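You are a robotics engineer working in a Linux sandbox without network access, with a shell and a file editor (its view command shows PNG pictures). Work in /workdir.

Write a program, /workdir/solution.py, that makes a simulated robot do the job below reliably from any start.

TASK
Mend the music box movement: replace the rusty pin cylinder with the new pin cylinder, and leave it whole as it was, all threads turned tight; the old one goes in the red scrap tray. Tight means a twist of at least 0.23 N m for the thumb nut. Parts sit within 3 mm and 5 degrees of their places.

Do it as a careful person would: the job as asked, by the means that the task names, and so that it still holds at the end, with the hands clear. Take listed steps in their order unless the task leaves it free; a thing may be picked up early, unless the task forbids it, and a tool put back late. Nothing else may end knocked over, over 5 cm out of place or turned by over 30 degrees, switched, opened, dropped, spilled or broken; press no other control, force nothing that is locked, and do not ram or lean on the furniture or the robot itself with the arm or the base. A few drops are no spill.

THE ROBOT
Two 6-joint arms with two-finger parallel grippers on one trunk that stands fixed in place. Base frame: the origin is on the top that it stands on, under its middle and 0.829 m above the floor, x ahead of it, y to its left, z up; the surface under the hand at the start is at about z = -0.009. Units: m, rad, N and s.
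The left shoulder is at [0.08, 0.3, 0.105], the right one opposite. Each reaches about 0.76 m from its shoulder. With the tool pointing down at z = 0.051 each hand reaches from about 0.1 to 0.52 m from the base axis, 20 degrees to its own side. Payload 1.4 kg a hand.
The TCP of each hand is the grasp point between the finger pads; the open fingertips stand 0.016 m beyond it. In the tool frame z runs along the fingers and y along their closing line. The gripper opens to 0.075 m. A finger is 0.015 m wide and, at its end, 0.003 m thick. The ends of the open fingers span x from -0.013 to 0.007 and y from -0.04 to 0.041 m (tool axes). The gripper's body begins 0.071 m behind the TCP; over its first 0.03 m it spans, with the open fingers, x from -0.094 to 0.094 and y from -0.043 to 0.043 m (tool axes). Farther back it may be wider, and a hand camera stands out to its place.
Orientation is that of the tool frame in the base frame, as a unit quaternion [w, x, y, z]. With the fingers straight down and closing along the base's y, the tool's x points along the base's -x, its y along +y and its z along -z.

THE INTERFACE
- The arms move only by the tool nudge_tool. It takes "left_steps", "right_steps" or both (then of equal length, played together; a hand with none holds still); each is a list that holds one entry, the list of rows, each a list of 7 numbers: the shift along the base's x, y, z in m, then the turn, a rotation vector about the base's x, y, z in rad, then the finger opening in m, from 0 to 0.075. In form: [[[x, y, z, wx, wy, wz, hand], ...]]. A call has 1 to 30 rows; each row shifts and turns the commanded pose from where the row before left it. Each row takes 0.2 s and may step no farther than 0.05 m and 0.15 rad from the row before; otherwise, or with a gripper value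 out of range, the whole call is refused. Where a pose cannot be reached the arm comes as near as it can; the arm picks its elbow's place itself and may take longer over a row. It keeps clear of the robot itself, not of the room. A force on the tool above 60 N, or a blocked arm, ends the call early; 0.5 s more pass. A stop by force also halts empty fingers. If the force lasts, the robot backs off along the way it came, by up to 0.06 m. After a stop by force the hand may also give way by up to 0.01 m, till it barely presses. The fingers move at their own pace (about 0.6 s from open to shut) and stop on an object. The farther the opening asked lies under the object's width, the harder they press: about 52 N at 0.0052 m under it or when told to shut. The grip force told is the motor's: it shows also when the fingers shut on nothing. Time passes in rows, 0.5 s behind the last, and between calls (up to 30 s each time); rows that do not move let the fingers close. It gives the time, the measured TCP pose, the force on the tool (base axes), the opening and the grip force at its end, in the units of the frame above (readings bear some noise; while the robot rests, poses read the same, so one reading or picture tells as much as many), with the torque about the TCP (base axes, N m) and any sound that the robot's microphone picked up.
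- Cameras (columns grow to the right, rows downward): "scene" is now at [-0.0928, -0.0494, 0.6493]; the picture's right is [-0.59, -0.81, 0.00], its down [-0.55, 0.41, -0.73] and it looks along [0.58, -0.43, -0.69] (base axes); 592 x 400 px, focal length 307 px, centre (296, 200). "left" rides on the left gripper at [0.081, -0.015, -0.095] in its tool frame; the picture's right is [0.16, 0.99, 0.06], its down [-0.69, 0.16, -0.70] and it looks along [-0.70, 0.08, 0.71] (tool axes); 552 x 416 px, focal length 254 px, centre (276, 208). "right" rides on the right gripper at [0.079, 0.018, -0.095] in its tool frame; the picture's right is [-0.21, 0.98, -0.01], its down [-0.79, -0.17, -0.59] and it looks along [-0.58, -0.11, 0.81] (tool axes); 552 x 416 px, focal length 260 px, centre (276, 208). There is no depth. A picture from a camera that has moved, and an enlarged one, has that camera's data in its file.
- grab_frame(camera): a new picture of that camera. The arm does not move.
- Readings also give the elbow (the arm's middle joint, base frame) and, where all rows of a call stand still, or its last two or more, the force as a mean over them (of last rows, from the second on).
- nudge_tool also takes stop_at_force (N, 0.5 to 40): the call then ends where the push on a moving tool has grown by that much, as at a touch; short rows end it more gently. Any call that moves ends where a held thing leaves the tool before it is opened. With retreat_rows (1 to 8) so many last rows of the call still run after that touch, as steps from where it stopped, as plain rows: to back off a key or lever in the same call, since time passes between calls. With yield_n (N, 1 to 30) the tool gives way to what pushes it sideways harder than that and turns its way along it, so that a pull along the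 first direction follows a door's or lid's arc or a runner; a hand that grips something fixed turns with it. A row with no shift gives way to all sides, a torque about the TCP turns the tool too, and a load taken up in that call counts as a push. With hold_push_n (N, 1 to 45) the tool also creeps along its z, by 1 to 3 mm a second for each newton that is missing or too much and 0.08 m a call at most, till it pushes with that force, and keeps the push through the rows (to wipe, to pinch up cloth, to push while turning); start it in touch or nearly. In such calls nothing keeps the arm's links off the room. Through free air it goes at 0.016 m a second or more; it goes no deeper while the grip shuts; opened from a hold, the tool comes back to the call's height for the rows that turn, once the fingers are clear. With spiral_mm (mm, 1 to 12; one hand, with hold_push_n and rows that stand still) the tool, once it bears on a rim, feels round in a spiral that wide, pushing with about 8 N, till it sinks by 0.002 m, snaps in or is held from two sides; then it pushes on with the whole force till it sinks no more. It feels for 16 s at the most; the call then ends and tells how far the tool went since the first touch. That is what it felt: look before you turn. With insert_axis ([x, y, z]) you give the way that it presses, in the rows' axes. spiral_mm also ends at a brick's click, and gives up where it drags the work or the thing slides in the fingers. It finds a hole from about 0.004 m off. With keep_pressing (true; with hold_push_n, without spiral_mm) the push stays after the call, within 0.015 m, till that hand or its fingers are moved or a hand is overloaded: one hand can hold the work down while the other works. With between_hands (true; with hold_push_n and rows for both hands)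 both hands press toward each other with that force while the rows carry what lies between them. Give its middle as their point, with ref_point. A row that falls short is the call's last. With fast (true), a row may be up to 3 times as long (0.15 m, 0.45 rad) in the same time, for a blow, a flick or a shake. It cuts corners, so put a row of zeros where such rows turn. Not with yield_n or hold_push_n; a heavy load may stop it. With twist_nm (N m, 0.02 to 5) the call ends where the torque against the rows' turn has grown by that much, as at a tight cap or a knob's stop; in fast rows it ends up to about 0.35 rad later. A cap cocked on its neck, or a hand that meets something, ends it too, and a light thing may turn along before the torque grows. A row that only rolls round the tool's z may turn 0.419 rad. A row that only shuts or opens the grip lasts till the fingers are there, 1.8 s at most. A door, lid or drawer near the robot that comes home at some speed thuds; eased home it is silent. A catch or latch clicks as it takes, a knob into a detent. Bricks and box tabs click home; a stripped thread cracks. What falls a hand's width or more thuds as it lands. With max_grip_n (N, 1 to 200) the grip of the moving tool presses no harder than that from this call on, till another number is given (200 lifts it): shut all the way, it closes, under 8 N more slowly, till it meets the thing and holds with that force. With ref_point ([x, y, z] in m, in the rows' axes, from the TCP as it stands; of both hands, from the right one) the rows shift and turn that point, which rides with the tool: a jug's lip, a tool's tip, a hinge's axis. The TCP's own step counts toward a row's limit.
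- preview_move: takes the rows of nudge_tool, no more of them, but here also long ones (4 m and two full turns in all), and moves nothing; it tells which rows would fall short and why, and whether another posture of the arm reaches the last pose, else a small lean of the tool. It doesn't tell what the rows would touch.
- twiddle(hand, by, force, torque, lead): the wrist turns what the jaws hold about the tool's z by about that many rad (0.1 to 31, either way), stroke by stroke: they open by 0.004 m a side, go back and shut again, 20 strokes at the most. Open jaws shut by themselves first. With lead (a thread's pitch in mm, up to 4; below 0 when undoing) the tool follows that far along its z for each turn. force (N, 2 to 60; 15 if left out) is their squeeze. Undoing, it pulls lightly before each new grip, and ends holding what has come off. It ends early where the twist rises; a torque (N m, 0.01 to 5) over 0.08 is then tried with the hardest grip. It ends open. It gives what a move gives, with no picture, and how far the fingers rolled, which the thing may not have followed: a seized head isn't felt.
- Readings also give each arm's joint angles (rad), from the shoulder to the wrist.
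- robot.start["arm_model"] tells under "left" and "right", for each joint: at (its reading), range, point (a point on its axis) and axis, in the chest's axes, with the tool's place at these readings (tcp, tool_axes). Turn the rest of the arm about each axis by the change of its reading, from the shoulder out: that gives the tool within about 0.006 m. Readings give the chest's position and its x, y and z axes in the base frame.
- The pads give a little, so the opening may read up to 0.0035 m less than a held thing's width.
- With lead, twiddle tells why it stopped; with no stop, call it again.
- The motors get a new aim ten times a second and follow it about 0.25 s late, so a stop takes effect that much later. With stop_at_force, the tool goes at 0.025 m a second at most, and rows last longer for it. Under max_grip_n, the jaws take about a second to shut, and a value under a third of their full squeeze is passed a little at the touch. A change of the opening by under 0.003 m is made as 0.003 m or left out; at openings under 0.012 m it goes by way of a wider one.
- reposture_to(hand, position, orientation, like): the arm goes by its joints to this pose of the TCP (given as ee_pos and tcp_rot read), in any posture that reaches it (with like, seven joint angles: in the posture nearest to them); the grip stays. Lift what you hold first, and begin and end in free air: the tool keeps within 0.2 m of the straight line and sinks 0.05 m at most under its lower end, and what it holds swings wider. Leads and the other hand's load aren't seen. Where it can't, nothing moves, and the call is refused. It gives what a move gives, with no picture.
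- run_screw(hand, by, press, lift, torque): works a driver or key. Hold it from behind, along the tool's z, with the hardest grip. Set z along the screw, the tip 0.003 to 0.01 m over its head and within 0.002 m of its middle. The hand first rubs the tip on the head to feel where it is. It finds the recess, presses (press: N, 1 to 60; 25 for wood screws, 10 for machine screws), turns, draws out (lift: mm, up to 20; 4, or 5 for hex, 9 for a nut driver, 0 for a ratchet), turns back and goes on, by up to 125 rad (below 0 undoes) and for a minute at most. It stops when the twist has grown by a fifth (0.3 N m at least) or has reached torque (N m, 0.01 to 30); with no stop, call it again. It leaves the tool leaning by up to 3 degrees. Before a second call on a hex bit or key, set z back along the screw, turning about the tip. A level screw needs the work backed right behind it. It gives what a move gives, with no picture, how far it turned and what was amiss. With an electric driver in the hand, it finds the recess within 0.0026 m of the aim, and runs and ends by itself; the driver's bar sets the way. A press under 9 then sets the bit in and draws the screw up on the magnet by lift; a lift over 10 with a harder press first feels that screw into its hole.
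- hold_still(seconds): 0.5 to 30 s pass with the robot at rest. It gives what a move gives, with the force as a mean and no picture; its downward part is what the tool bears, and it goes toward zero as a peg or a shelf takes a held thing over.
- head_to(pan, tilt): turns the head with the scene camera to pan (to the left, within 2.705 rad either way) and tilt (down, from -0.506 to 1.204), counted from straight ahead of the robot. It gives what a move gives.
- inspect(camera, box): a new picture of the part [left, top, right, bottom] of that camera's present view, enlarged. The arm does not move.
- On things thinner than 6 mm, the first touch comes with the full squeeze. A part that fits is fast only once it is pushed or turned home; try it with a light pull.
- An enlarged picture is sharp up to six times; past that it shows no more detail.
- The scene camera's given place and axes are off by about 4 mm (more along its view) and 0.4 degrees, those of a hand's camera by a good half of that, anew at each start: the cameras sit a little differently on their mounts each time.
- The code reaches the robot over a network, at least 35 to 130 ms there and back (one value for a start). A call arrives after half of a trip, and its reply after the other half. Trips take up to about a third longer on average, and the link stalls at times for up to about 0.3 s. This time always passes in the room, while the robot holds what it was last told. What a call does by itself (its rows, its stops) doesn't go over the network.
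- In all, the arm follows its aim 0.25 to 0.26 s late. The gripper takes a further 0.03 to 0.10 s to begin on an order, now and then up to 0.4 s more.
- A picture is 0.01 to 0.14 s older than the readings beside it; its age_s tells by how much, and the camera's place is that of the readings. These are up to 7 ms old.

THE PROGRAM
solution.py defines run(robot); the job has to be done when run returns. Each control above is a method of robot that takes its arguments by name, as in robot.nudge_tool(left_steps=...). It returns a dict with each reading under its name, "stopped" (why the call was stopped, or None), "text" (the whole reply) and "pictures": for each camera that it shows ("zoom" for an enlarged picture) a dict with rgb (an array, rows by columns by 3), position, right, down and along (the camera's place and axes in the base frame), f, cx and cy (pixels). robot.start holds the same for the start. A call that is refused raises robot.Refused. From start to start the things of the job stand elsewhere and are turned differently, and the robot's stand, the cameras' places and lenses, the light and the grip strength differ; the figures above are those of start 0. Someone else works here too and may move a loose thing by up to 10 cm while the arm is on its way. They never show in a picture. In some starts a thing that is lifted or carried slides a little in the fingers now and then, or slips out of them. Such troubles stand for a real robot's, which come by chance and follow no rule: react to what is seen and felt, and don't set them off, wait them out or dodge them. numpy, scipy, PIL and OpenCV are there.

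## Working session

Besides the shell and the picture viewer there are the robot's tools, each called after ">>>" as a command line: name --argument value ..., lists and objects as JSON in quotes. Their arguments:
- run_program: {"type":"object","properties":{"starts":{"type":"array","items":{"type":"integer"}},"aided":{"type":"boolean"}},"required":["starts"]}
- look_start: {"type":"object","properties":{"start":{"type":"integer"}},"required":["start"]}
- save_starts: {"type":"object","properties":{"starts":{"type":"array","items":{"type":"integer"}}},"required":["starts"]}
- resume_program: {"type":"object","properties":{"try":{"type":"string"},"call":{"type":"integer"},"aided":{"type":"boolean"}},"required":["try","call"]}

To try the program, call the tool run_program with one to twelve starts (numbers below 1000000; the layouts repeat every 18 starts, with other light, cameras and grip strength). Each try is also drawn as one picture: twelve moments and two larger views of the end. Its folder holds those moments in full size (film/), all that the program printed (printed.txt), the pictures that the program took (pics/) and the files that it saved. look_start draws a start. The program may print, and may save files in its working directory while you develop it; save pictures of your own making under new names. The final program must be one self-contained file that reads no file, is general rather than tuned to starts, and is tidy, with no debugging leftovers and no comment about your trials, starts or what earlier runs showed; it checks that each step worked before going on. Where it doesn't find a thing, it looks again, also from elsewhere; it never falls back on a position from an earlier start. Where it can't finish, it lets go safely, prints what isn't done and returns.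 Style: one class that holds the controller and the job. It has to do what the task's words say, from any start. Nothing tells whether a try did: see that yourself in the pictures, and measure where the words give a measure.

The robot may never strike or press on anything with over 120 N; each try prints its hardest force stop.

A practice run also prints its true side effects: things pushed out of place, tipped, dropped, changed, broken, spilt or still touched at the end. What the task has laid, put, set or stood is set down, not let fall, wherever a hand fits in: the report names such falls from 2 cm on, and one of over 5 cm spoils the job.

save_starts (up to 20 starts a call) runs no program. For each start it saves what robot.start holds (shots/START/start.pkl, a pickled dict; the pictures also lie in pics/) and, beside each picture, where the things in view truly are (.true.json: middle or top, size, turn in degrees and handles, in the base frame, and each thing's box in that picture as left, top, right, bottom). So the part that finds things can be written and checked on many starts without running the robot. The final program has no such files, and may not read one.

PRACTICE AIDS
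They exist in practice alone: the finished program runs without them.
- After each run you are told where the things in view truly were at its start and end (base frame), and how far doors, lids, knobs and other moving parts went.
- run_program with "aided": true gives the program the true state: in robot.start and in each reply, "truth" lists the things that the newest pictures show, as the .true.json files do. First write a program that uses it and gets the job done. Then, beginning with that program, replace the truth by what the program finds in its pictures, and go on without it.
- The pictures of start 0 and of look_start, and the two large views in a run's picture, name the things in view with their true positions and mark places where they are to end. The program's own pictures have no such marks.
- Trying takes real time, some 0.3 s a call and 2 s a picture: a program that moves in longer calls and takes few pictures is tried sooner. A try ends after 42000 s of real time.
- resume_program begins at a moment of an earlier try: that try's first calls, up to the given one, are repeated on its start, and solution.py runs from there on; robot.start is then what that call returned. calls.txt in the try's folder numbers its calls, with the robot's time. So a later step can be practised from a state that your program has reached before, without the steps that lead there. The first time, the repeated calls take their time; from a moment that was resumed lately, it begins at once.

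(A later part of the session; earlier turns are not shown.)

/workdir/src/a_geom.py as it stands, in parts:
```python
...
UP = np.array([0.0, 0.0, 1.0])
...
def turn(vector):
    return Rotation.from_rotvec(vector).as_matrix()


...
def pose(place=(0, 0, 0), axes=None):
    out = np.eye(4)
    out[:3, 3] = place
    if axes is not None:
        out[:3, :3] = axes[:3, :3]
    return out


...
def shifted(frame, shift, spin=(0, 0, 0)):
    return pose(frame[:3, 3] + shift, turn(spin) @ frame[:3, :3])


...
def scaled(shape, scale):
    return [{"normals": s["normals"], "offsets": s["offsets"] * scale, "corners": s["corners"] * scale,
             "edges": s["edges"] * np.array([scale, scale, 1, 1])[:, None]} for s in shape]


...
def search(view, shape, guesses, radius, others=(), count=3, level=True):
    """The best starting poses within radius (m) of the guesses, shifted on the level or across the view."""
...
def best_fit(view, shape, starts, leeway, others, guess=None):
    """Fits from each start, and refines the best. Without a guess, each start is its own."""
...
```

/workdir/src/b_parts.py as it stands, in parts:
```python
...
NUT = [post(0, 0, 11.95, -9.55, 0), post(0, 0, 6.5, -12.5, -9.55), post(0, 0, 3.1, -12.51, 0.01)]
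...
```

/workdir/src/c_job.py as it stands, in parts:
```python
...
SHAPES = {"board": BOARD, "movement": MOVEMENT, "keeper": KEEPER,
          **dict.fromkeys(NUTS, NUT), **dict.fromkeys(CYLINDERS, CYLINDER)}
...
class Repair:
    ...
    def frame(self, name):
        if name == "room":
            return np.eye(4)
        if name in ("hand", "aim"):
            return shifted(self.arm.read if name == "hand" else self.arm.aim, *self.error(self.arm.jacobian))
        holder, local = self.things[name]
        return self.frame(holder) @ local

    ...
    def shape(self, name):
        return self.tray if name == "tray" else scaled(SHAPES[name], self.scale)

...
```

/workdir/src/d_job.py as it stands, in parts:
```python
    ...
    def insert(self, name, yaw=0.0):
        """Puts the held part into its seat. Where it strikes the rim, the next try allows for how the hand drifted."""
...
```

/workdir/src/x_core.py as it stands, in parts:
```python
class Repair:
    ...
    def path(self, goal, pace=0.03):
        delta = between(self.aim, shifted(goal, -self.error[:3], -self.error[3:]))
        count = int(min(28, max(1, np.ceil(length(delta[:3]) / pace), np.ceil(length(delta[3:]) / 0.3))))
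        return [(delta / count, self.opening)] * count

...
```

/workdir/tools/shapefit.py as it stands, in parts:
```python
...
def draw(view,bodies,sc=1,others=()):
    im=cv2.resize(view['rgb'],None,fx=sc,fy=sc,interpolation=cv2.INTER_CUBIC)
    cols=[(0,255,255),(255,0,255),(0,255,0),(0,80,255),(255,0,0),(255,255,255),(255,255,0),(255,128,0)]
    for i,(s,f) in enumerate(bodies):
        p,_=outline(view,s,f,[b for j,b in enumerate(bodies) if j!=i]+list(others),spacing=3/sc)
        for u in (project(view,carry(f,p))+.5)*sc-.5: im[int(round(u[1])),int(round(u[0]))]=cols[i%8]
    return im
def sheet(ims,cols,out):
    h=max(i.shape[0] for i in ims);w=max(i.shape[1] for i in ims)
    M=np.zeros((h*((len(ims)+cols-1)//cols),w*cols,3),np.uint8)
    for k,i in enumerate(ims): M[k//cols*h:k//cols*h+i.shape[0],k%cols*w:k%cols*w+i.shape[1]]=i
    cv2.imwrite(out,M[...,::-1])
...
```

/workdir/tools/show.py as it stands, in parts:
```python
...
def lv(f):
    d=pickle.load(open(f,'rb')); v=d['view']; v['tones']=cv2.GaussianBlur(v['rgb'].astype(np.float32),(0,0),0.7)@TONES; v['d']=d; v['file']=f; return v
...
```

```bash
cd /workdir && cp -r src src_bak070 && cat src/b_parts.py && sed -n 205,370p src/d_job.py
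```

```text
# ---------------------------------------------------------------- the parts, in mm at their nominal size
# The movement's axes: origin on its underside midway between the studs, x away from the comb, y away from the key.

SIDES = (-1, 1)
MOVEMENT = [
    rounded_box(-55.35, 44.9, -81.2, 81.2, 0.4, 18.9, 3.35), box(-47.5, 39.9, -73.9, 73.9, 21.1, 21.2),  # base
    box(-41.9, -29.15, -27.1, 31, 21.2, 33.7), box(-29.15, -9.5, -27.1, 31, 32.5, 33.7),  # comb
    *[post(-35.25, y, 2.75, 33.7, 34.3) for y in (-15.3, 19)], post(27.3, -26, 11, 21.2, 34),  # screws, spring drum
    *[solid for s in SIDES for solid in (
        post(0, 63 * s, 6.65, 21.2, 46.2),  # pillar and stud
        prism(*[circle(0, 63 * s, r, z) for r, z in ((2.85, 46.2), (2.85, 60.8), (1.95, 62.35))]),
        box(-8.35, 26.6, 40.4 * s, 49.6 * s, 21.2, 39.6), box(-8.3, 8.3, 51.35 * s, 55.2 * s, 21.2, 45.9),  # bearing
        box(-8.35, -3.45, 40.4 * s, 49.6 * s, 39.6, 45.9), box(3.45, 26.6, 40.4 * s, 49.6 * s, 39.6, 45.9))]]
KEEPER = [
    box(17.15, 28.5, -39.3, 39.3, 0, 4.2), post(22.85, 0, 5.5, 4.2, 19.2),
    *[solid for s in SIDES for solid in (
        box(-10.45, 10.45, 39.3 * s, 72.45 * s, 0, 4.2), box(10.45, 28.5, 39.3 * s, 50.4 * s, 0, 4.2),
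        post(0, 63 * s, 3.7, 3, 4.21))]]
CYLINDER = [roller(0, 0, 11.4, -30.45, 33.3), roller(0, 0, 13.5, -35.5, -30.45), roller(0, 0, 2.8, -50, 50)]
NUT = [post(0, 0, 11.95, -9.55, 0), post(0, 0, 6.5, -12.5, -9.55), post(0, 0, 3.1, -12.51, 0.01)]
BOARD = [
    box(-100, 100, -190.5, 190.5, -7.5, -0.5), box(-93.6, 93.6, -184.2, 184.2, -0.1, 0),  # plank, green mat
    *[solid for s in SIDES for solid in (  # the new cylinder's cradle
        box(39.5, 56.6, -119.4 + 39.2 * s, -119.4 + 48.6 * s, 0, 19.3),
        box(39.5, 44.7, -119.4 + 39.2 * s, -119.4 + 48.6 * s, 19.3, 26.3),
        box(51.4, 56.6, -119.4 + 39.2 * s, -119.4 + 48.6 * s, 19.3, 26.3),
        box(39.5, 56.6, -119.4 + 51.1 * s, -119.4 + 55.2 * s, 0, 26.4))]]
KEY = [box(5, 43, -110, -81, 0, 24)]
AROUND = [box(135, 400, -400, 400, 0, 100), *[box(-120, 135, 250 * s, 400 * s, 0, 50) for s in SIDES]]  # other things
CAMERA = [box(5, 100, -43, 43, -125, -71)]
TIPS = np.array([-1.5, 0, 16]) * MM  # the middle of the fingertips in the tool's axes
WRIST = np.array([-46, 0, -165]) * MM  # where the wrist's axes meet


def part(**measures):
    return SimpleNamespace(**{name: np.multiply(value, MM) for name, value in measures.items()})


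def fingers(opening, ends_only=False):
    """The fingers, and the gripper's body, in the tool's axes."""
    half, solids = opening / 2 / MM, []
    for s in SIDES:
        rings = [oblong(x0, x1, s * (half + y0), s * (half + y1), z) for x0, x1, y0, y1, z in (
            (-6.8, 4.8, 0, 3, 16), (-30.3, 5.4, 0.7, 7.5, -11.2), (-46.6, 5.4, 2, 15.3, -30), (-55, 6, 2, 32, -71))]
        tip, middle, root = (prism(a, b) for a, b in zip(rings, rings[1:]))
        solids += [{**tip, "edges": tip["edges"][np.r_[0:4, 8:12]]}, {**middle, "edges": middle["edges"][8:]}]
        solids += [] if ends_only else [root]
    return solids + ([] if ends_only else [box(-80, 5, -50, 50, -110, -68)])


def hand_skin(opening, spacing):
    """Points on the edges of the fingers and the camera, and all over the fingers' backs and the body's front."""
    front = lattice(0.096, 0.045, spacing)
    front[:, 2] = np.interp(front[:, 0], [-0.096, -0.047, -0.046], [-0.071, -0.03, -0.071])
    return np.r_[skin(fingers(opening) + CAMERA, spacing), front]


def hand_down(yaw):
    return turn(yaw * UP) @ np.diag([-1.0, 1.0, -1.0])
        hand = np.r_[hand_skin(self.opening(name), 0.005), skin(fingers(self.width(name), True))]
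        for cost, grip in self.grips(name, leans):
            if 1.5 * np.exp(-cost) <= best[0]:
                break
            goal = frame @ grip
            gap = min(clearance(carry(goal, hand), bodies), clearance(carry(goal, hand), plate) + 0.002)
            roll = max(abs(self.roll(goal)), min((abs(self.roll(t @ grip)) for t in targets), default=0))
            failures = [between(goal, self.frame("movement") @ other) * np.repeat([40, 1], 3) for other in self.failed]
            cost += max(roll - 1.6, 0) + sum(length(failure) < 0.6 for failure in failures)
            merit = (min(gap / 0.005, 1) + 0.5) * np.exp(-cost)
            moves = PARTS[name].way_in[0] * UP, -0.03 * goal[:3, 2] * [1, 1, 0]
            if merit > best[0] and all(self.reaches(shifted(goal, move)) for move in moves) and (
                    not targets or any(self.reaches(target @ grip) for target in targets)):
                best = merit, grip
        return best

    def plan_fitting(self, name):
        """Like plan_grip, for a part that is to go to its seat or into the tray."""
        if name in NUTS:
            merit, grip = self.plan_grip(name, leans=[0])
            return merit * self.plan_sweep(name)[0], grip if merit > 0.5 else None
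        targets = self.in_tray(name, 0.005) if name == "rusty cylinder" else [self.seat(name, PARTS[name].way_in[0])]
        return self.plan_grip(name, targets, [0, 0.2])

    def in_tray(self, name, aside):
        """The ways for a cylinder to lie in the tray, so far to either side of its middle."""
        return [self.frame("tray") @ flat((side * aside, 0, 0.003), end) @ self.stance(name)
                for side in SIDES for end in (0, np.pi)]

    def clutter(self, view):
        """Points of the mat that the view shows covered by something unknown."""
        mat = carry(self.frame("board"), lattice(0.08, 0.17) * self.scale)
        pixels = project(view, mat)
        covered = within(view, pixels) & (pick(cv2.blur(np.float32(green(view["rgb"])), (17, 17)), pixels) < 0.03)
        known = self.screens("board") + self.obstacles()
        return mat[covered & ~hidden(mat, view["camera"][:3, 3], known) & (clearance(mat[:, None], known) > 0.006)]

    def righted(self, name, grip):
        """The most upright stance in which the hand can put a part down. The keeper then tips over from its ends."""
        pivot = np.array([0, 1, 0]) if name == "keeper" else grip[:3, 1]
        lean = np.arctan2(np.cross(grip[:3, 2], pivot)[2], -grip[2, 2])
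        most = 0.5 if name == "keeper" and abs(lean) > LEAN else LEAN
        return self.stance(name, (lean - np.clip(lean, -most, most)) * pivot)

    def parking(self, name, grip, clutter):
        """The nearest place on the board's front with room for a part and the hand."""
        board, bodies, stance = self.frame("board"), self.obstacles(name, *self.held()), self.righted(name, grip)
        if name in NUTS and self.holder("keeper") == "movement":
            bodies.append((self.shape("keeper"), self.parking("keeper", self.grip("keeper", 0), clutter)))
        rim = corners(self.shape("board"), np.eye(4)).max(0)[:2] + 0.014 * (name == "keeper")
        outlines = (skin(placed(self.shape(name), stance) + placed(self.shape(name), self.stance(name)), 0.01),
                    carry(stance @ grip, hand_skin(self.opening(name), 0.015)))
        handy = np.array([yaw_of(self.frame("movement")), yaw_of(board)])
        if name in CYLINDERS:
            handy = self.bearing(board) + np.array([0, np.pi])
        anyhow = np.r_[handy[0] + np.array([0, np.pi]), yaw_of(board) + np.arange(8) * np.pi / 4]
        choices = (handy, 0.002, 0.014), (anyhow, -0.01, 0.014)
        if name in NUTS and grip[2, 2] > -0.9:  # a nut that is being righted needs room to roll
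            choices = [(anyhow, 0, 0.03)]
        for yaws, least, ample in choices:
            spots = np.array([flat(carry(board, (x, y, 0)), yaw) for yaw in yaws
                              for x in np.arange(-0.1, 0.01, 0.004) for y in np.arange(-0.17, 0.18, 0.01)])
            own, hand = (np.array([carry(spot, points) for spot in spots]) for points in outlines)
            gap = np.min([(rim - np.abs(carry(inverse(board), own)[..., :2])).min((1, 2)), clearance(own, bodies),
                          KDTree(clutter).query(own)[0].min(1)], 0)
            gap[gap > least] = np.minimum(gap[gap > least], clearance(hand[gap > least], bodies) + 0.003)
            merit = np.minimum(gap, ample) - 0.02 * length(spots[:, :2, 3] - self.frame(name)[:2, 3])
            for index in np.argsort(-merit):
                if gap[index] > least and self.reaches(shifted(spots[index] @ stance @ grip, 0.03 * UP)):
                    self.log('parking', name, (inverse(board) @ spots[index])[:2, 3] * 1000, 'gap %.1f' % (gap[index] * 1000), len(clutter), 'lean %d yaw %d' % (np.degrees(np.arccos(-grip[2, 2] * .99999)), np.degrees(yaw_of(spots[index]))))  # DEV
                    return spots[index] @ stance
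        raise RuntimeError(f"there is no room for the {name} on the board")

    # ------------------------------------------------------------ handling

    def close_in(self, name, grip, tolerance=1.5 * MM):
        """Centres the open fingers on a part, from above if they are far off. Gives what is left to correct."""
        for attempt in range(6):
            self.see(name)
            goal = self.level(name) @ grip
            shift, spin = np.split(between(self.frame("hand"), goal), 2)
            if length(shift * [1, 1, 0.7]) < tolerance + 0.4 * MM * attempt and abs(spin[2]) < 0.12:
                return np.r_[shift, 0, 0, 0]
            if length(shift) > 0.007:
                if attempt and self.holder(name) == "room":
                    break
                self.go(drawn_back(self.frame("hand"), 0.025))
                self.settle(drawn_back(goal, 0.022), 0.003)
            self.settle(goal)
        raise LookupError(f"the fingers do not get round the {name}")

    def reach(self, name, grip):
        """Brings the open fingers round a part, looking at it on the way."""
        self.arm.opening = self.opening(name)
        self.travel(drawn_back(self.level(name) @ grip, 0.03))
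        if self.holder(name) == "movement":
            self.see(name, self.sight())
        else:
            self.see(name, shift=0.004, lean=0.02, yaw=0.05)
        over = drawn_back(self.level(name) @ grip, 0.022)
        if length(between(self.frame("hand"), over)[:2]) > 0.003:
            self.settle(over, 0.003)
        self.settle(self.level(name) @ grip)

    def lift(self, name):
        self.note(name, self.frame(name), "hand")
        self.glide(PARTS[name].way_in[0] - PARTS[name].loose + 0.002)

    def pick_up(self, name, grip):
        if grip is None:
            raise LookupError(f"no hand can take the {name} as it seems to lie")
        self.failed.append(inverse(self.frame("movement")) @ self.level(name) @ grip)
        self.reach(name, grip)
        self.close_in(name, grip)
        self.play([0], max_grip_n=40)
        if self.reading("opening") > self.width(name) + 1.2 * MM:
            self.let_go(name, self.holder(name))
            raise LookupError(f"the fingers caught something besides the {name}")
        self.failed.pop()
        self.lift(name)
        self.see_held(name)

    def see_held(self, name):
        """Measures how a part sits in the fingers."""
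        return self.measure(name, lean=0.03, yaw=0.03) or self.measure(name, shift=0.004, lean=0.15, yaw=0.15)

    def hand_for(self, name, target=pose()):
        """The hand's pose that brings the held part to the target. With a nut, the hand takes the target's heading."""
        grip = inverse(self.things[name][1])
        return target @ flat(0, -yaw_of(grip) if name in NUTS else 0) @ grip

    def let_go(self, name, holder):
        self.note(name, self.frame(name), holder)
        self.play([self.ease(), self.opening(name)], fast=True)
        self.go(shifted(self.frame("aim"), 0.03 * UP), pace=0.012)

    def touch_down(self, depth):
        """Lowers the hand by that much at most, and tells whether something came to bear it."""
        for _ in range(int(depth / 0.004)):
            if self.ease()[2] > 0.0055:
                return True
            self.play([rise(-0.004)])
        return False

    def set_down(self, name, target):
        self.travel(self.hand_for(name, shifted(target, 0.016 * UP)))
        self.see_held(name)
        self.go(*(self.hand_for(name, shifted(target, height * UP)) for height in (0.01, -0.006)), pace=0.004)
        self.touch_down(0.02)
        self.let_go(name, "room")
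        self.see(name, shift=0.003, lean=0.03, yaw=0.05)

    def park(self, name):
        self.travel(self.above(self.hand_for(name, self.parking(name, self.hand_for(name), np.empty((0, 3))))))
        self.see_held(name)
        view = self.look()
        self.measure("board", view, shift=0.004)
        self.spot_tray(view)
        self.set_down(name, self.parking(name, self.hand_for(name), self.clutter(view)))

    def line_up(self, name, offset):
        """Holds a part at this offset from its seat."""
        for _ in range(5):
            if not self.sight():
                self.overlook()
                self.travel(self.hand_for(name, self.seat(name) @ offset))
```

```bash
cd /workdir && python3 tools/show.py 070_start25 4 0.6 184 310; ls runs/070_start25 | head -80; cat tools/show.py
```

```text
calls.txt
film
film.png
log.txt
pics
printed.txt
solution.py
states.pkl
v003.pkl
v004.pkl
v005.pkl
v008.pkl
v009.pkl
v011.pkl
v013.pkl
v015.pkl
v017.pkl
v020.pkl
v025.pkl
v027.pkl
v031.pkl
v035.pkl
v039.pkl
v043.pkl
v047.pkl
v051.pkl
v055.pkl
v059.pkl
v063.pkl
v067.pkl
v071.pkl
v075.pkl
v080.pkl
v081.pkl
v083.pkl
v084.pkl
v086.pkl
v090.pkl
v092.pkl
v096.pkl
v099.pkl
v106.pkl
v107.pkl
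v109.pkl
v111.pkl
v113.pkl
v115.pkl
v119.pkl
v122.pkl
v129.pkl
v130.pkl
v132.pkl
v134.pkl
v136.pkl
v140.pkl
v143.pkl
v145.pkl
v146.pkl
v148.pkl
v152.pkl
v154.pkl
v156.pkl
v160.pkl
v163.pkl
v164.pkl
v166.pkl
v168.pkl
v170.pkl
v172.pkl
v174.pkl
v176.pkl
v178.pkl
v180.pkl
v182.pkl
v184.pkl
v186.pkl
v189.pkl
v190.pkl
v192.pkl
v194.pkl
import sys; sys.path.insert(0,'/workdir/tools')
from shapefit import *
def lv(f):
    d=pickle.load(open(f,'rb')); v=d['view']; v['tones']=cv2.GaussianBlur(v['rgb'].astype(np.float32),(0,0),0.7)@TONES; v['d']=d; v['file']=f; return v
if __name__=='__main__':
    exec(open('/workdir/src/b_parts.py').read()); exec(open('/workdir/src/c_job.py').read())
    run=glob.glob('/workdir/runs/'+sys.argv[1]+('' if 'start' in sys.argv[1] else '*'))[0]; cols=int(sys.argv[2]); sc=float(sys.argv[3]); ims=[]
    for a in sys.argv[4:]:
        if ':' in a: r,a=a.split(':'); run=glob.glob('/workdir/runs/'+r)[0]
        raw=a.endswith('r'); v=lv('%s/v%03d.pkl'%(run,int(a.rstrip('r'))))
        im=draw(v,[] if raw else [(v['d']['tray'] if n=='tray' else scaled(SHAPES.get(n,NUT),v['d']['scale']),f) for n,f in v['d']['at'].items() if n!='tray']+[(fingers(v['d']['opening']),v['d']['tool'])],sc); cv2.putText(im,a,(4,16),0,.6,(0,255,255),2); ims.append(im)
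    sheet(ims,cols,'/workdir/pics/a.png')
```

View /workdir/pics/a.png

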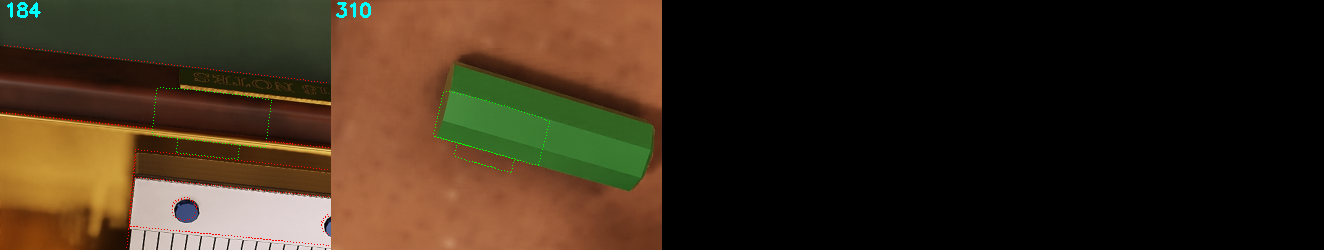

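```bash
cd /workdir && cat lg lgs; grep -n "TUMBLES\|FLIPS" src/*.py | head; grep -nE "sighting|ends|Trying|merits" runs/070_start25/log.txt | sed -n 1,80p | cut -c1-170
```

```text
#!/bin/bash
# lg run [sed range]
f=$(ls -d /workdir/runs/$1 2>/dev/null || ls -d /workdir/runs/$1* | head -1)
tr -s ' ' < $f/log.txt | tr -d ',' | sed 's/\[ /[/g; s/ \]/]/g; s/-0\.\([] ]\)/0\1/g; s/\.\([] ]\)/\1/g' | sed -n "${2:-1,\$}p"
#!/bin/bash
# short log: lgs run from to (call numbers)
/workdir/lg $1 | awk -v a=$2 -v b=$3 'match($0,/^ ?#[0-9]+/){n=substr($0,RSTART,RLENGTH); gsub(/[ #]/,"",n); n+=0} n>=a && n<=b' | grep -vE "File|~~|raise|self\.|^$|TROUB|return|^settle|^merits" | sed 's/ -> t[0-9]*/ ->/; s/max_g=/g/; s/stopped in row//; s/(right hand): //; s/the torque grew by the amount asked/TWIST/; s/twist=0.15/tw/; s/ \[0 0 0\] S/ S/' | cut -c1-${4:-170}
src/c_job.py:19:TUMBLES = {"keeper": [*((0, tilt) for tilt in np.linspace(-0.9, 0.9, 7)), (0.25, 0), (-0.25, 0), (0, np.pi / 2)],
src/c_job.py:23:FLIPS = {"keeper": [(np.pi, 0, 0), (0, 0, np.pi)], **dict.fromkeys(NUTS, [(np.pi, 0, 0)]),
src/d_job.py:85:        for spin in TUMBLES[name]:
src/d_job.py:127:        guesses = [frame @ pose(middle, turn(spin)) @ pose(-middle) for spin in ((0, 0, 0), *FLIPS[name])]
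15:merits key side nut {'right': np.float64(5.85), 'left': 0}
139:#111 sighting [ 233.4 -213.7   16.3] tilt 90 0.79
141:#113 ends [(0.7, 238), (0.41, 280)] [ 233.3 -214.6   16.2] tilt 89 own 0.70
180:sighting [ 252.  -187.2   16.4] tilt 0 0.86
182:#134 ends [(0.75, 247), (0.64, 365)] [ 252.4 -187.2    4.1] tilt 179 own 0.64
187:merits key side nut {'right': np.float64(0.0), 'left': 0}
188:merits key side nut {'right': np.float64(0.3128179915057042), 'left': np.float64(0.1474019174897255)}
216:merits key side nut {'right': np.float64(0.0), 'left': 0}
217:merits key side nut {'right': np.float64(0.8466616228658264), 'left': np.float64(0.3228961147520705)}
253:#168 sighting [ 216.5 -212.1   16. ] tilt 85 0.64
255:#170 ends [(0.46, 289), (0.42, 251)] [ 216.2 -212.3   18.3] tilt 85 own 0.46
256:sighting [ 217.4 -210.8   18.6] tilt 85 0.59
258:#172 ends [(0.47, 291), (0.43, 256)] [ 216.2 -212.2   19. ] tilt 85 own 0.46
260:#174 sighting [ 271.6 -203.2   40.2] tilt 112 0.67
262:#176 ends [(0.45, 245), (0.47, 275)] [ 278.8 -197.3   40.8] tilt 67 own 0.47
263:sighting [ 272.1 -195.9   39.9] tilt 112 0.66
265:#178 ends [(0.46, 246), (0.47, 273)] [ 278.9 -199.1   40.4] tilt 67 own 0.47
267:#180 sighting [ 273.8 -226.8   33.7] tilt 112 0.59
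269:#182 ends [(0.42, 173), (0.28, 242)] [ 270.8 -216.7   35.8] tilt 116 own 0.48
270:sighting [ 273.7 -223.1   34.7] tilt 113 0.54
272:#184 ends [(0.46, 174), (0.32, 231)] [ 270.8 -213.3   35.9] tilt 116 own 0.50
275:merits key side nut {'right': np.float64(0.0), 'left': 0}
276:merits key side nut {'right': np.float64(0.736327338993307), 'left': np.float64(0.10067520534470997)}
303:#194 sighting [ 259.7 -202.9   34.1] tilt 114 0.55
305:#196 ends [(0.46, 240), (0.45, 271)] [ 276.3 -205.9   43.4] tilt 65 own 0.45
306:sighting [ 259.6 -197.2   34.8] tilt 114 0.51
308:#198 ends [(0.46, 239), (0.46, 268)] [ 276.5 -199.4   43. ] tilt 64 own 0.46
310:#200 sighting [ 314.  -233.9   38.2] tilt 88 0.53
312:#202 ends [(0.58, 135), (0.6, 129)] [ 311.6 -224.6   34.8] tilt 91 own 0.42
313:sighting [ 262.1 -206.1   34.5] tilt 108 0.51
315:#204 ends [(0.39, 241), (0.45, 274)] [ 276.3 -205.3   41.6] tilt 69 own 0.42
317:#206 sighting [ 273.3 -217.6   34.9] tilt 112 0.57
319:#208 ends [(0.45, 244), (0.44, 236)] [ 270.1 -209.3   35.1] tilt 112 own 0.51
322:merits key side nut {'right': np.float64(0.0), 'left': 0}
323:merits key side nut {'right': np.float64(0.48434417212810554), 'left': np.float64(0.042893608922694115)}
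350:#218 sighting [ 315.2 -154.6   39.4] tilt 94 0.55
352:#220 ends [(0.16, 249), (0.18, 218)] [ 324.1 -160.3   45.6] tilt 91 own 0.02
353:sighting [ 259.1 -207.1   34.7] tilt 114 0.55
355:#222 ends [(0.46, 239), (0.61, 240)] [ 272.2 -204.7   51.6] tilt 62 own 0.00
357:#224 sighting [ 271.4 -209.5   40.6] tilt 112 0.67
359:#226 ends [(0.45, 244), (0.46, 277)] [ 278.2 -206.5   40.7] tilt 67 own 0.47
360:sighting [ 271.4 -211.1   40.3] tilt 112 0.66
362:#228 ends [(0.46, 246), (0.47, 275)] [ 278.6 -204.7   40.5] tilt 67 own 0.48
364:#230 sighting [ 268.8 -207.5   14.1] tilt 110 0.50
366:#232 ends [(0.68, 103), (0.5, 213)] [ 285.6 -207.5   22.8] tilt 71 own 0.47
367:sighting [ 268.7 -211.    13.8] tilt 110 0.49
369:#234 ends [(0.57, 108), (0.44, 206)] [ 286.1 -210.8   22.7] tilt 70 own 0.50
372:merits key side nut {'right': np.float64(0.0), 'left': 0}
373:merits key side nut {'right': 0.0, 'left': 0}
397:#242 sighting [ 261.1 -207.4   34.2] tilt 111 0.54
399:#244 ends [(0.47, 239), (0.46, 267)] [ 276.9 -203.1   42.3] tilt 64 own 0.44
400:sighting [ 300.2 -232.5   57.1] tilt 90 0.48
402:#246 ends [(0.39, 284), (0.48, 307)] [ 295.6 -215.8   60.5] tilt 87 own 0.43
404:#248 sighting [ 268.9 -209.1   14. ] tilt 108 0.52
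406:#250 ends [(0.52, 131), (0.51, 207)] [ 286.2 -207.3   21.6] tilt 71 own 0.36
407:sighting [ 262.1 -211.5   34.4] tilt 108 0.48
409:#252 ends [(0.39, 240), (0.44, 276)] [ 276.7 -207.2   41.8] tilt 69 own 0.43
411:#254 sighting [ 268.7 -195.3   13.7] tilt 108 0.43
413:#256 ends [(0.53, 128), (0.5, 204)] [ 287.2 -199.2   21.9] tilt 71 own 0.48
414:sighting [ 268.6 -196.5   14.2] tilt 108 0.40
416:#258 sighting [ 306.9 -226.7   65.9] tilt 89 0.52
418:#260 ends [(0.42, 294), (0.42, 280)] [ 296.1 -222.1   68.4] tilt 92 own 0.00
419:sighting [ 309.5 -226.9   64.1] tilt 89 0.51
421:#262 ends [(0.4, 295), (0.42, 279)] [ 297.2 -222.4   67.7] tilt 92 own 0.00
423:#264 sighting [ 405.6 -225.9   15.9] tilt 130 0.43
425:#266 ends [(0.18, 261), (0.21, 224)] [ 418.4 -216.9   26.5] tilt 52 own 0.00
426:sighting [ 350.8 -294.1   15.7] tilt 2 0.35
428:#268 sighting [ 318.6 -186.6   35.1] tilt 152 0.35
429:sighting [ 316.5 -184.3   47.2] tilt 157 0.33
438:#272 sighting [ 354.9 -291.7   17.9] tilt 32 0.34
439:sighting [ 348.5 -292.4   18.2] tilt 29 0.33
441:#274 sighting [ 268.1 -521.5   11.7] tilt 68 0.47
443:#276 ends [(0.17, 169), (0.38, 227)] [ 271.  -518.2   14.3] tilt 112 own 0.38
444:sighting [ 265.7 -523.5   11.7] tilt 68 0.45
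446:#278 ends [(0.22, 158), (0.18, 225)] [ 263.4 -519.5   11.3] tilt 110 own 0.18
462:#284 sighting [ 216.5 -212.    16.5] tilt 85 0.67
464:#286 ends [(0.46, 290), (0.43, 256)] [ 216.3 -212.5   18.7] tilt 85 own 0.46
465:sighting [ 218.  -210.2   18.7] tilt 85 0.60
467:#288 ends [(0.46, 289), (0.44, 252)] [ 216.1 -212.2   19.2] tilt 84 own 0.46
469:#290 sighting [ 329.8 -356.6   16.9] tilt 90 0.41
```

```bash
cd /workdir && python3 tools/show.py 070_start25 3 0.9 168 170 170r 113 134 134r; sed -n 1,40p src/c_job.py; sed -n 200,459p src/a_geom.py
```

```text
# ---------------------------------------------------------------- the job

NUTS = ("key side nut", "far side nut")
CYLINDERS = ("rusty cylinder", "new cylinder")
SHAPES = {"board": BOARD, "movement": MOVEMENT, "keeper": KEEPER,
          **dict.fromkeys(NUTS, NUT), **dict.fromkeys(CYLINDERS, CYLINDER)}
# seat: a part's place in the movement; loose: how far over that it rests unscrewed; way_in: the heights through which
# it is lowered; end: how far from its middle it bears; handle: the middle of what the fingers hold; width: how wide
# that is; deep: how far past it the fingertips go.
PARTS = {
    "keeper": part(seat=(0, 0, 46.4), loose=0, way_in=(21, 8, -3), end=63, handle=(22.85, 0, 12.7), width=11, deep=4.5),
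    **{name: part(seat=(0, 63 * s, 63.3), loose=5.75, way_in=(17, 2.5), end=0, handle=(0, 0, -4.8), width=23.9,
                  deep=3.2) for name, s in zip(NUTS, SIDES)},
    **{name: part(seat=(0, 0, 42.4), loose=0, way_in=(11, -3), end=45, handle=(0, 0, 0), width=22.8, deep=5.5)
       for name in CYLINDERS}}
# How a fallen part may lie: its turn about its own x and y.
TUMBLES = {"keeper": [*((0, tilt) for tilt in np.linspace(-0.9, 0.9, 7)), (0.25, 0), (-0.25, 0), (0, np.pi / 2)],
           **dict.fromkeys(NUTS, [(0, tilt) for tilt in np.linspace(0, np.pi, 7)]),
           **dict.fromkeys(CYLINDERS, [(tilt, 0) for tilt in np.linspace(-0.72, 0.72, 7)])}
# The half turns after which a part looks much the same.
FLIPS = {"keeper": [(np.pi, 0, 0), (0, 0, np.pi)], **dict.fromkeys(NUTS, [(np.pi, 0, 0)]),
         **dict.fromkeys(CYLINDERS, [(0, 0, np.pi)])}
BAR = np.array([22.85, 27, 2.1]) * MM  # a place on the keeper's bar
CRADLE = np.array([48.2, -119.3, 22.2]) * MM
PITCH = 1 * MM / (2 * np.pi)  # the threads' rise for each radian
# N m over a nut's idle twist: under what it still runs freely, the least that is taken as tight, and what is tried for
FREE, TIGHT, TWIST = 0.13, 0.28, 0.44
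ROLL = 2.04  # how far the wrist is rolled either way
LEAN = 0.72  # how far the hand leans to right a fallen part
RIGHTING = 2.65  # how far a grip may lean from an overturned nut's upright, if the nut is to come to lie on its rim
ASKEW = 0.2  # how far the movement may be left turned on the mat
CLEAR = 0.112  # the hand's height over the mat on its ways
SEEN = 0.5  # the share of an outline that a picture has to bear out
PLAY = np.array([5, 11, 0, -14, 10, 11, 9]) * 1e-3  # how far friction lets each joint trail (rad)
STIFFNESS = np.array([80, 80, 80, 80, 40, 10, 10])  # of each joint (N m / rad)
DOUBT = np.array([1, 1, 0, 1, 4, 4, 4, 1, 1, 1])  # how far each joint, and the arm's foot along x, y, z, may read wrong
REST = np.zeros(6)

            np.c_[picture["right"], picture["down"], picture["along"]]).as_matrix())
    rgb = np.asarray(picture["rgb"], np.uint8)
    tones = cv2.GaussianBlur(rgb.astype(np.float32), (0, 0), 0.7) @ TONES
    return {"rgb": rgb, "tones": tones, "camera": camera, "f": picture["f"],
            "centre": np.array([picture["cx"] - 0.5, picture["cy"] - 0.5]), "size": np.array(rgb.shape[1::-1])}


def project(view, points):
    local = carry(inverse(view["camera"]), points)
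    return view["centre"] + view["f"] * local[..., :2] / np.maximum(local[..., 2:], 0.01)


def on_level(view, pixels, height):
    """Where the rays of these pixels meet a level plane."""
    flat_rays = (np.asarray(pixels, float) - view["centre"]) / view["f"]
    rays = np.concatenate([flat_rays, np.ones_like(flat_rays[..., :1])], -1) @ view["camera"][:3, :3].T
    eye = view["camera"][:3, 3]
    return eye + rays * (height - eye[2]) / np.minimum(rays[..., 2:], -0.02)


def within(view, pixels, margin=3):
    return np.all((pixels > margin) & (pixels < view["size"] - 1 - margin), -1)


def shown(view, points, bodies):
    """Which points lie in the picture, and not behind any of the bodies."""
    inside = within(view, project(view, points))
    inside[inside] = ~hidden(points[inside], view["camera"][:3, 3], bodies)
    return inside


def pick(image, pixels):
    pixels = np.float32(pixels)
    rows = pixels.reshape(len(pixels), -1, 2)
    got = cv2.remap(image, rows[..., 0], rows[..., 1], cv2.INTER_LINEAR, borderMode=cv2.BORDER_REPLICATE)
    return got.reshape(pixels.shape[:-1] + image.shape[2:])


def outline(view, shape, frame, others=(), spacing=4):
    """Points along the edges of a shape that the view shows, and the edges' directions, in the shape's axes."""
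    edges = np.concatenate([solid["edges"] for solid in shape])
    eye = carry(inverse(frame), view["camera"][:3, 3])
    facing = np.sum(edges[:, 2:] * (eye - edges[:, :1]), 2) > 0
    sharp = np.sum(edges[:, 2] * edges[:, 3], 1) < 0.7
    keep = (facing[:, 0] ^ facing[:, 1]) | (sharp & facing[:, 0])
    ends = project(view, carry(frame, edges[:, :2]))
    spans = np.minimum(length(ends[:, 1] - ends[:, 0]), 1500) * keep
    total = np.cumsum(spans)
    marks = np.arange(spacing / 2, total[-1], spacing)
    index = np.searchsorted(total, marks)
    along = edges[index, 1] - edges[index, 0]
    share = ((total[index] - marks) / spans[index])[:, None]
    points = edges[index, 1] - along * share
    proud = points + 0.02 * MM * (edges[index, 2] + edges[index, 3])
    keep = shown(view, carry(frame, proud), [(shape, frame), *others])
    outline.last = (index[keep], share[keep])  # DEV
    return points[keep], unit(along[keep])


def across(view, points, directions):
    """Pixels of edge points, and the edges' normals in the picture."""
    pixels = project(view, points)
    along = unit(project(view, points + 0.1 * MM * directions) - pixels)
    return pixels, np.c_[-along[:, 1], along[:, 0]]


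def traced(view, shape, frame, others):
    points, directions = outline(view, shape, frame, others)
    return across(view, carry(frame, points), directions @ frame[:3, :3].T)


def nearest_edges(view, pixels, normals, reach):
    """For each edge point, the distance along its normal to the likeliest edge, and that edge's weight."""
    steps = np.arange(-np.ceil(reach) - 2, np.ceil(reach) + 3)
    line = pixels[:, None] + steps[:, None] * normals[:, None]
    side = 1.5 * np.c_[-normals[:, 1], normals[:, 0]][:, None]
    profile = sum(pick(view["tones"], line + k * side) for k in (-1, 0, 1)) / 3
    slope = length(profile[:, 2:] - profile[:, :-2])
    before, here, after = slope[:, :-2], slope[:, 1:-1], slope[:, 2:]
    contrast = here / (profile[:, 2:-2, 0] + 40)
    strength = contrast ** 2 / (contrast ** 2 + 0.1 ** 2) * ((here >= before) & (here > after))
    best = np.argmax(strength * (1 + contrast) * np.exp(-(steps[2:-2] / reach) ** 2), 1)
    at = np.arange(len(best)), best
    fine = (before[at] - after[at]) / np.minimum(2 * (before[at] + after[at] - 2 * here[at]), -1e-6)
    return steps[2:-2][best] + np.clip(fine, -0.5, 0.5), strength[at]


def fit(views, shape, guess, leeway, others=(), reaches=(8, 5, 3, 2), start=None):
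    """Moves a shape till its edges lie on the pictures' edges.

    leeway: how far the guess may be off along and about each base axis.
    Returns the pose and the share of the outline that the pictures bear out.
    """
    frame, stiff, support = guess if start is None else start, np.diag(1 / np.square(leeway)), 0.0
    for reach in reaches:
        matches = []
        for view in views:
            points, directions = outline(view, shape, frame, others)
            if len(points) >= 8:
                pixels, normals = across(view, carry(frame, points), directions @ frame[:3, :3].T)
                offset, weight = nearest_edges(view, pixels, normals, reach)
                matches.append((view, points, pixels + offset[:, None] * normals, normals, weight))
        if not matches:
            return frame, 0.0
        for _ in range(5):
            matrix, pull, borne = stiff.copy(), stiff @ between(frame, guess), []
            for view, points, targets, normals, weight in matches:
                world = carry(frame, points)
                local = carry(inverse(view["camera"]), world)
                miss = np.sum((targets - project(view, world)) * normals, 1)
                slope = np.c_[normals, -np.sum(normals * local[:, :2], 1) / local[:, 2]]
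                slope = slope * view["f"] / local[:, 2:] @ view["camera"][:3, :3].T
                rows = np.c_[slope, np.cross(world - frame[:3, 3], slope)]
                trust = 0.2 * weight / (1 + (miss / (0.4 * reach)) ** 2) ** 2
                matrix += rows.T @ (rows * trust[:, None])
                pull += rows.T @ (trust * miss)
                borne.append(weight * np.exp(-(miss / 1.5) ** 2))
            step = np.linalg.solve(matrix, pull)
            frame = shifted(frame, step[:3], step[3:])
        support = float(np.concatenate(borne).mean())
    return frame, support


def edge_maps(view):
    """For eight directions, how clearly an edge runs across each (half-size picture)."""
    if "maps" not in view:
        tones = view["tones"]
        gx, gy = (cv2.Sobel(tones, -1, k, 1 - k) / (4 * (tones[..., :1] + 40)) for k in (1, 0))
        xx, xy, yy = (cv2.pyrDown(np.sum(a * b, 2)) for a, b in ((gx, gx), (gx, gy), (gy, gy)))
        view["maps"] = []
        for angle in np.arange(8) * np.pi / 8:
            c, s = np.float32([np.cos(2 * angle), np.sin(2 * angle)])
            clear = np.maximum((xx - yy) * c + 2 * xy * s, 0) / (xx + yy + 1e-9)
            strength = clear ** 3 * (xx + yy) / (xx + yy + 0.08 ** 2)
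            view["maps"].append(cv2.GaussianBlur(strength, (0, 0), 0.7))
    return view["maps"]


def cells(pixels, normals):
    """The edge map, the row and the column of each edge point."""
    direction = np.arctan2(normals[:, 1], normals[:, 0])
    return np.int32(np.round(direction * 8 / np.pi)) % 8, *np.int32(pixels.T[::-1] / 2 + 0.5)


def best_shifts(view, pixels, normals, radius, count):
    """The shifts in the picture that lay most of the edge points on edges: (score, shift) pairs."""
    r = max(1, int(radius / 2))
    maps = [cv2.copyMakeBorder(m, r, r, r, r, cv2.BORDER_CONSTANT, value=0.1) for m in edge_maps(view)]
    votes = np.zeros((2 * r + 1, 2 * r + 1), np.float32)
    for k, v, u in zip(*cells(pixels, normals)):
        votes += maps[k][v:v + 2 * r + 1, u:u + 2 * r + 1]
    found = []
    for _ in range(count):
        _, score, _, at = cv2.minMaxLoc(votes)
        found.append((score / len(pixels), 2.0 * (np.array(at) - r)))
        cv2.circle(votes, at, 3, 0, -1)
    return found


def search(view, shape, guesses, radius, others=(), count=3, level=True):
    """The best starting poses within radius (m) of the guesses, shifted on the level or across the view."""
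    found = []
    for guess in guesses:
        points, directions = outline(view, shape, guess, others, 5)
        if len(points) < 8:
            continue
        world = carry(guess, points)
        middle = world.mean(0)
        per_pixel = carry(inverse(view["camera"]), middle)[2] / view["f"]
        pixels, normals = across(view, world, directions @ guess[:3, :3].T)
        for score, shift in best_shifts(view, pixels, normals, min(radius / per_pixel, 400), count):
            if level:
                move = on_level(view, project(view, middle) + shift, middle[2]) - middle
            else:
                move = view["camera"][:3, :2] @ shift * per_pixel
            found.append((score, shifted(guess, move)))
    return [frame for _, frame in sorted(found, key=lambda pair: -pair[0])[:count]]


def best_fit(view, shape, starts, leeway, others, guess=None):
    """Fits from each start, and refines the best. Without a guess, each start is its own."""
    fits = [(*fit([view], shape, s if guess is None else guess, leeway, others, (8, 5, 3), s), s) for s in starts]
    if not fits:
        return guess, 0.0
    found, _, start = max(fits, key=second)
    return fit([view], shape, start if guess is None else guess, leeway, others, (5, 3, 2), found)


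def discount(view, known, screens):
    """Marks the edges of known bodies in a view, so that they do not count for anything else."""
    maps = np.array(edge_maps(view))
    marks = np.zeros(maps.shape, np.uint8)
    for shape, frame in known:
        for k, v, u in zip(*cells(*traced(view, shape, frame, screens))):
            cv2.circle(marks[k], (int(u), int(v)), round(1 + view["f"] / 350), 1, -1)
    view["known"] = marks + np.roll(marks, 1, 0) + np.roll(marks, -1, 0) > 0
    view["maps"] = np.where(view["known"], np.minimum(maps, 0.2), maps)


def own_support(view, shape, frame, screens):
    """The share of a shape's outline that a view bears out apart from the marked edges."""
    pixels, normals = traced(view, shape, frame, screens)
    new = ~view["known"][cells(pixels, normals)]
    if new.sum() < 8:
        return 0.0
    offset, weight = nearest_edges(view, pixels[new], normals[new], 2)
    whole = len(outline({**view, "centre": view["centre"] + 2000, "size": view["size"] + 4000}, shape, frame)[0])
    return np.sum(weight * np.exp(-(offset / 1.5) ** 2)) / max(new.sum(), 0.5 * whole)


def standing_out(view, shape, middle, yaws, known, grounds, count=4):
    """Level poses round the middle at which something of this shape differs from the grounds, the best first.

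    known: bodies to pass over. grounds: for each kind of ground, points that mostly show it.
    """
    step, reach = 0.002, 90
    grid = np.moveaxis(np.mgrid[-reach:reach + 1, -reach:reach + 1, :1], 0, -1)[:, :, 0] * step + middle
    points = grid + shape[0]["corners"].mean(0) * UP
    tints = np.log(np.float32(view["rgb"]) + 20) @ (TONES * np.float32([0.4, 1, 1]))
    odd = np.ones(grid.shape[:2])
    for ground in grounds:
        ground = ground[shown(view, ground, known)]
        if len(ground) > 5:
            tint = np.median(pick(tints, project(view, ground)), 0)
            odd = np.minimum(odd, np.maximum(length(pick(tints, project(view, points)) - tint) / 0.2 - 0.8, 0))
    odd[~shown(view, points.reshape(-1, 3), known).reshape(odd.shape)] = 0.25
    top = pick(view["rgb"], project(view, points))  # DEV
    scores = []
    for yaw in yaws:
        plan = np.zeros((91, 91))
        for solid in shape:
            rim = np.int32(np.round(carry(flat(0, yaw), solid["corners"])[:, 1::-1] / step) + 45)
            cv2.fillConvexPoly(plan, cv2.convexHull(rim), 1)
        ring = cv2.dilate(plan, np.ones((9, 9))) - cv2.dilate(plan, np.ones((3, 3)))
        scores.append(cv2.filter2D(odd, -1, plan / plan.sum() - 0.7 * ring / ring.sum()))
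    best, found = np.max(scores, 0), []
    while len(found) < count and best.max() > 0.4:
        column, row = cv2.minMaxLoc(best)[3]
        standing_out.scores = ([] if not found else standing_out.scores) + [round(float(best.max()), 2)]; standing_out.maps = top, odd  # DEV
        found.append(flat(grid[row, column], yaws[np.argmax([score[row, column] for score in scores])]))
        cv2.circle(best, (column, row), 14, 0, -1)
    return found


def green(rgb):
    red, leaf, blue = np.moveaxis(np.float32(rgb), -1, 0)
    return (leaf > 1.04 * red) & (leaf > 0.92 * blue) & (blue > 0.4 * leaf)


def patches(view, mask, height):
    """The mask's patches laid on a level plane: pose, width and length of the oblong round each, and its area."""
    mask = cv2.morphologyEx(np.uint8(mask), cv2.MORPH_OPEN, np.ones((2, 2)))
    found = []
    for contour in cv2.findContours(mask, cv2.RETR_EXTERNAL, cv2.CHAIN_APPROX_SIMPLE)[0]:
        if cv2.arcLength(contour, True) > 80:
            hull = cv2.convexHull(np.float32(on_level(view, contour[:, 0], height)[:, :2]))
            middle, size, angle = cv2.minAreaRect(hull)
            yaw = wrap(np.radians(angle) + (size[0] > size[1]) * np.pi / 2, np.pi)
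            found.append((flat((*middle, height), yaw), *sorted(size), cv2.contourArea(hull)))
    return found
```

View /workdir/pics/a.png

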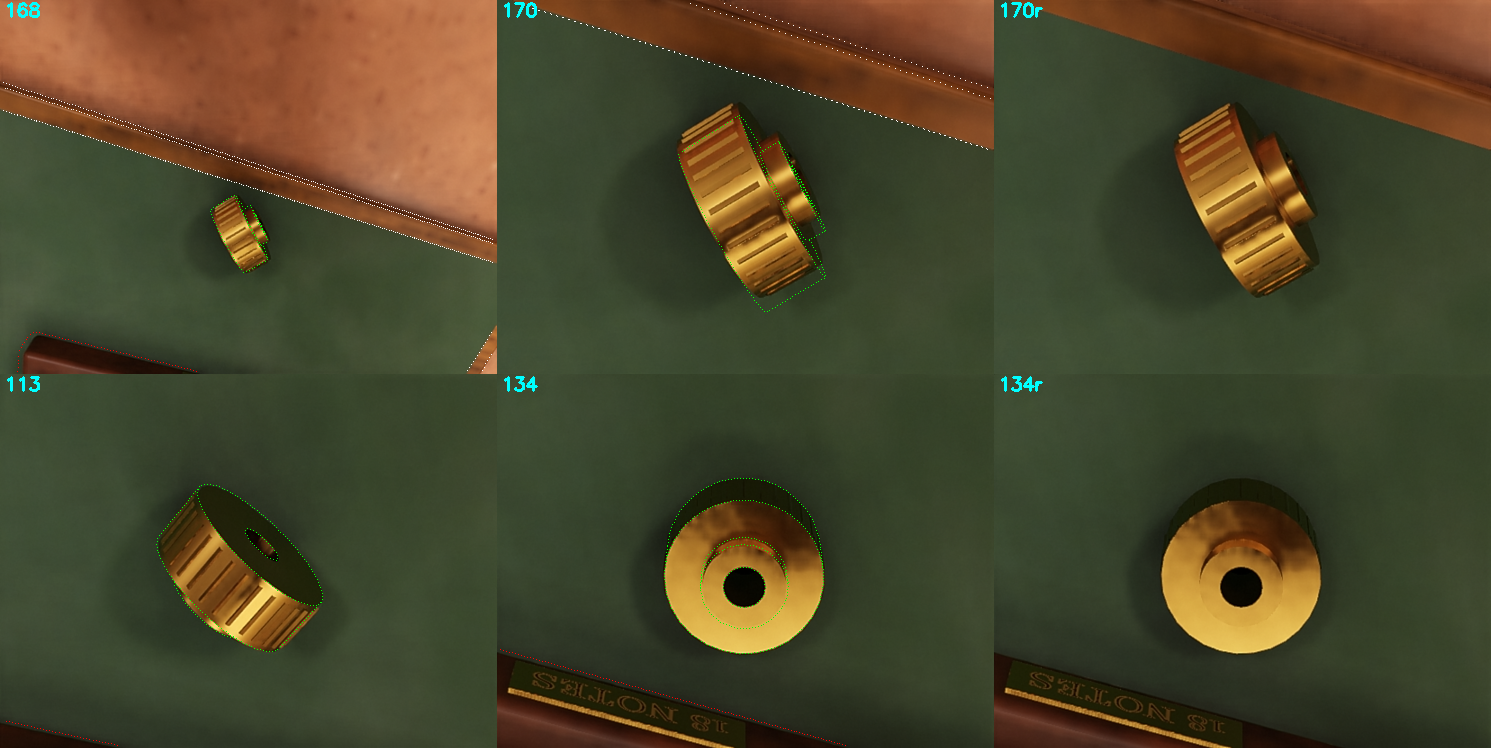

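```bash
cd /workdir && cat > tools/t_ends2.py <<'E'
import sys,time; sys.path.insert(0,'/workdir/tools')
from show import *
exec(open('/workdir/src/b_parts.py').read()); exec(open('/workdir/src/c_job.py').read())
ims=[]
for run,n in (('070_start25',170),('070_start25',286),('070_start25',113),('070_start25',134),('070_start25',184),('070_start25',208)):
    v=lv('/workdir/runs/%s/v%03d.pkl'%(run,n)); shape=scaled(NUT,v['d']['scale']); frame=v['d']['at']['key side nut']
    others=[(scaled(SHAPES[k],v['d']['scale']),f) for k,f in v['d']['at'].items() if k in('movement',)]
    mid=shape[0]['corners'].mean(0)
    for lab,yaws,lw in (('old',[0],0.08),('lw',[0],0.15),('yaw',[0,-.15,.15],0.08),('yaw+lw',[0,-.15,.15],0.15),('yaw2',[0,-.12,.12,-.25,.25],0.15)):
        t=time.time(); out=[]
        for spin in ((0,0,0),(np.pi,0,0)):
            g=frame@pose(mid,turn(spin))@pose(-mid)
            f,s=best_fit(v,shape,[g,*search(v,shape,[shifted(g,0,y*UP) for y in yaws],0.01,others,3 if len(yaws)==1 else 5,False)],np.repeat([0.004,lw],3),others)
            out.append((f,s))
        f,s=max(out,key=lambda p:p[1])
        print(n,lab,[round(o[1],2) for o in out],np.round(f[:3,3]*1000,1),'tilt %d head %d'%(np.degrees(np.arccos(f[2,2])),np.degrees(np.arctan2(f[1,2],f[0,2]))),'%.1fs'%(time.time()-t))
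    ims.append(draw(v,[(shape,f)],0.8))
sheet(ims,3,'/workdir/pics/a.png')
E
python3 tools/t_ends2.py
```

```text
170 old [0.45, 0.43] [ 216.  -212.4   18.7] tilt 85 head -46 0.1s
170 lw [0.46, 0.43] [ 216.  -212.4   18.8] tilt 85 head -46 0.1s
170 yaw [0.45, 0.43] [ 216.  -212.4   18.7] tilt 85 head -46 0.2s
170 yaw+lw [0.46, 0.43] [ 216.  -212.4   18.8] tilt 85 head -46 0.2s
170 yaw2 [0.46, 0.43] [ 216.  -212.4   18.8] tilt 85 head -46 0.2s
286 old [0.44, 0.44] [ 216.8 -212.4   16.5] tilt 85 head -46 0.1s
286 lw [0.47, 0.43] [ 216.2 -212.5   19.2] tilt 84 head -47 0.1s
286 yaw [0.44, 0.44] [ 216.8 -212.4   16.5] tilt 85 head -46 0.2s
286 yaw+lw [0.47, 0.43] [ 216.2 -212.5   19.2] tilt 84 head -47 0.2s
286 yaw2 [0.47, 0.43] [ 216.2 -212.5   19.2] tilt 84 head -47 0.2s
113 old [0.7, 0.43] [ 233.3 -214.6   16.2] tilt 89 head 150 0.1s
113 lw [0.7, 0.43] [ 233.3 -214.6   16.2] tilt 89 head 150 0.1s
113 yaw [0.7, 0.43] [ 233.3 -214.6   16.2] tilt 89 head 150 0.2s
113 yaw+lw [0.7, 0.43] [ 233.3 -214.6   16.2] tilt 89 head 150 0.2s
113 yaw2 [0.7, 0.43] [ 233.3 -214.6   16.2] tilt 89 head 150 0.2s
134 old [0.64, 0.75] [ 252.4 -187.3   13.8] tilt 0 head -136 0.1s
134 lw [0.64, 0.75] [ 252.4 -187.3   13.8] tilt 0 head -135 0.1s
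134 yaw [0.65, 0.75] [ 252.4 -187.3   13.8] tilt 0 head -136 0.2s
134 yaw+lw [0.65, 0.75] [ 252.4 -187.3   13.8] tilt 0 head -136 0.2s
134 yaw2 [0.65, 0.75] [ 252.4 -187.3   13.8] tilt 0 head -136 0.2s
184 old [0.47, 0.59] [ 280.8 -208.5   35.1] tilt 64 head -2 0.1s
184 lw [0.47, 0.59] [ 280.8 -208.4   35.1] tilt 64 head -2 0.1s
184 yaw [0.47, 0.59] [ 280.8 -208.5   35.1] tilt 64 head -2 0.2s
184 yaw+lw [0.47, 0.59] [ 280.8 -208.4   35.1] tilt 64 head -2 0.2s
184 yaw2 [0.47, 0.59] [ 280.8 -208.4   35.1] tilt 64 head -2 0.2s
208 old [0.46, 0.46] [ 279.  -209.9   39. ] tilt 68 head -1 0.1s
208 lw [0.46, 0.47] [ 278.9 -209.9   39. ] tilt 68 head -1 0.1s
208 yaw [0.46, 0.57] [ 281.3 -199.7   34.7] tilt 64 head -1 0.2s
208 yaw+lw [0.46, 0.56] [ 281.2 -199.6   34.9] tilt 63 head -1 0.2s
208 yaw2 [0.46, 0.56] [ 281.2 -199.6   34.9] tilt 63 head -1 0.2s
```

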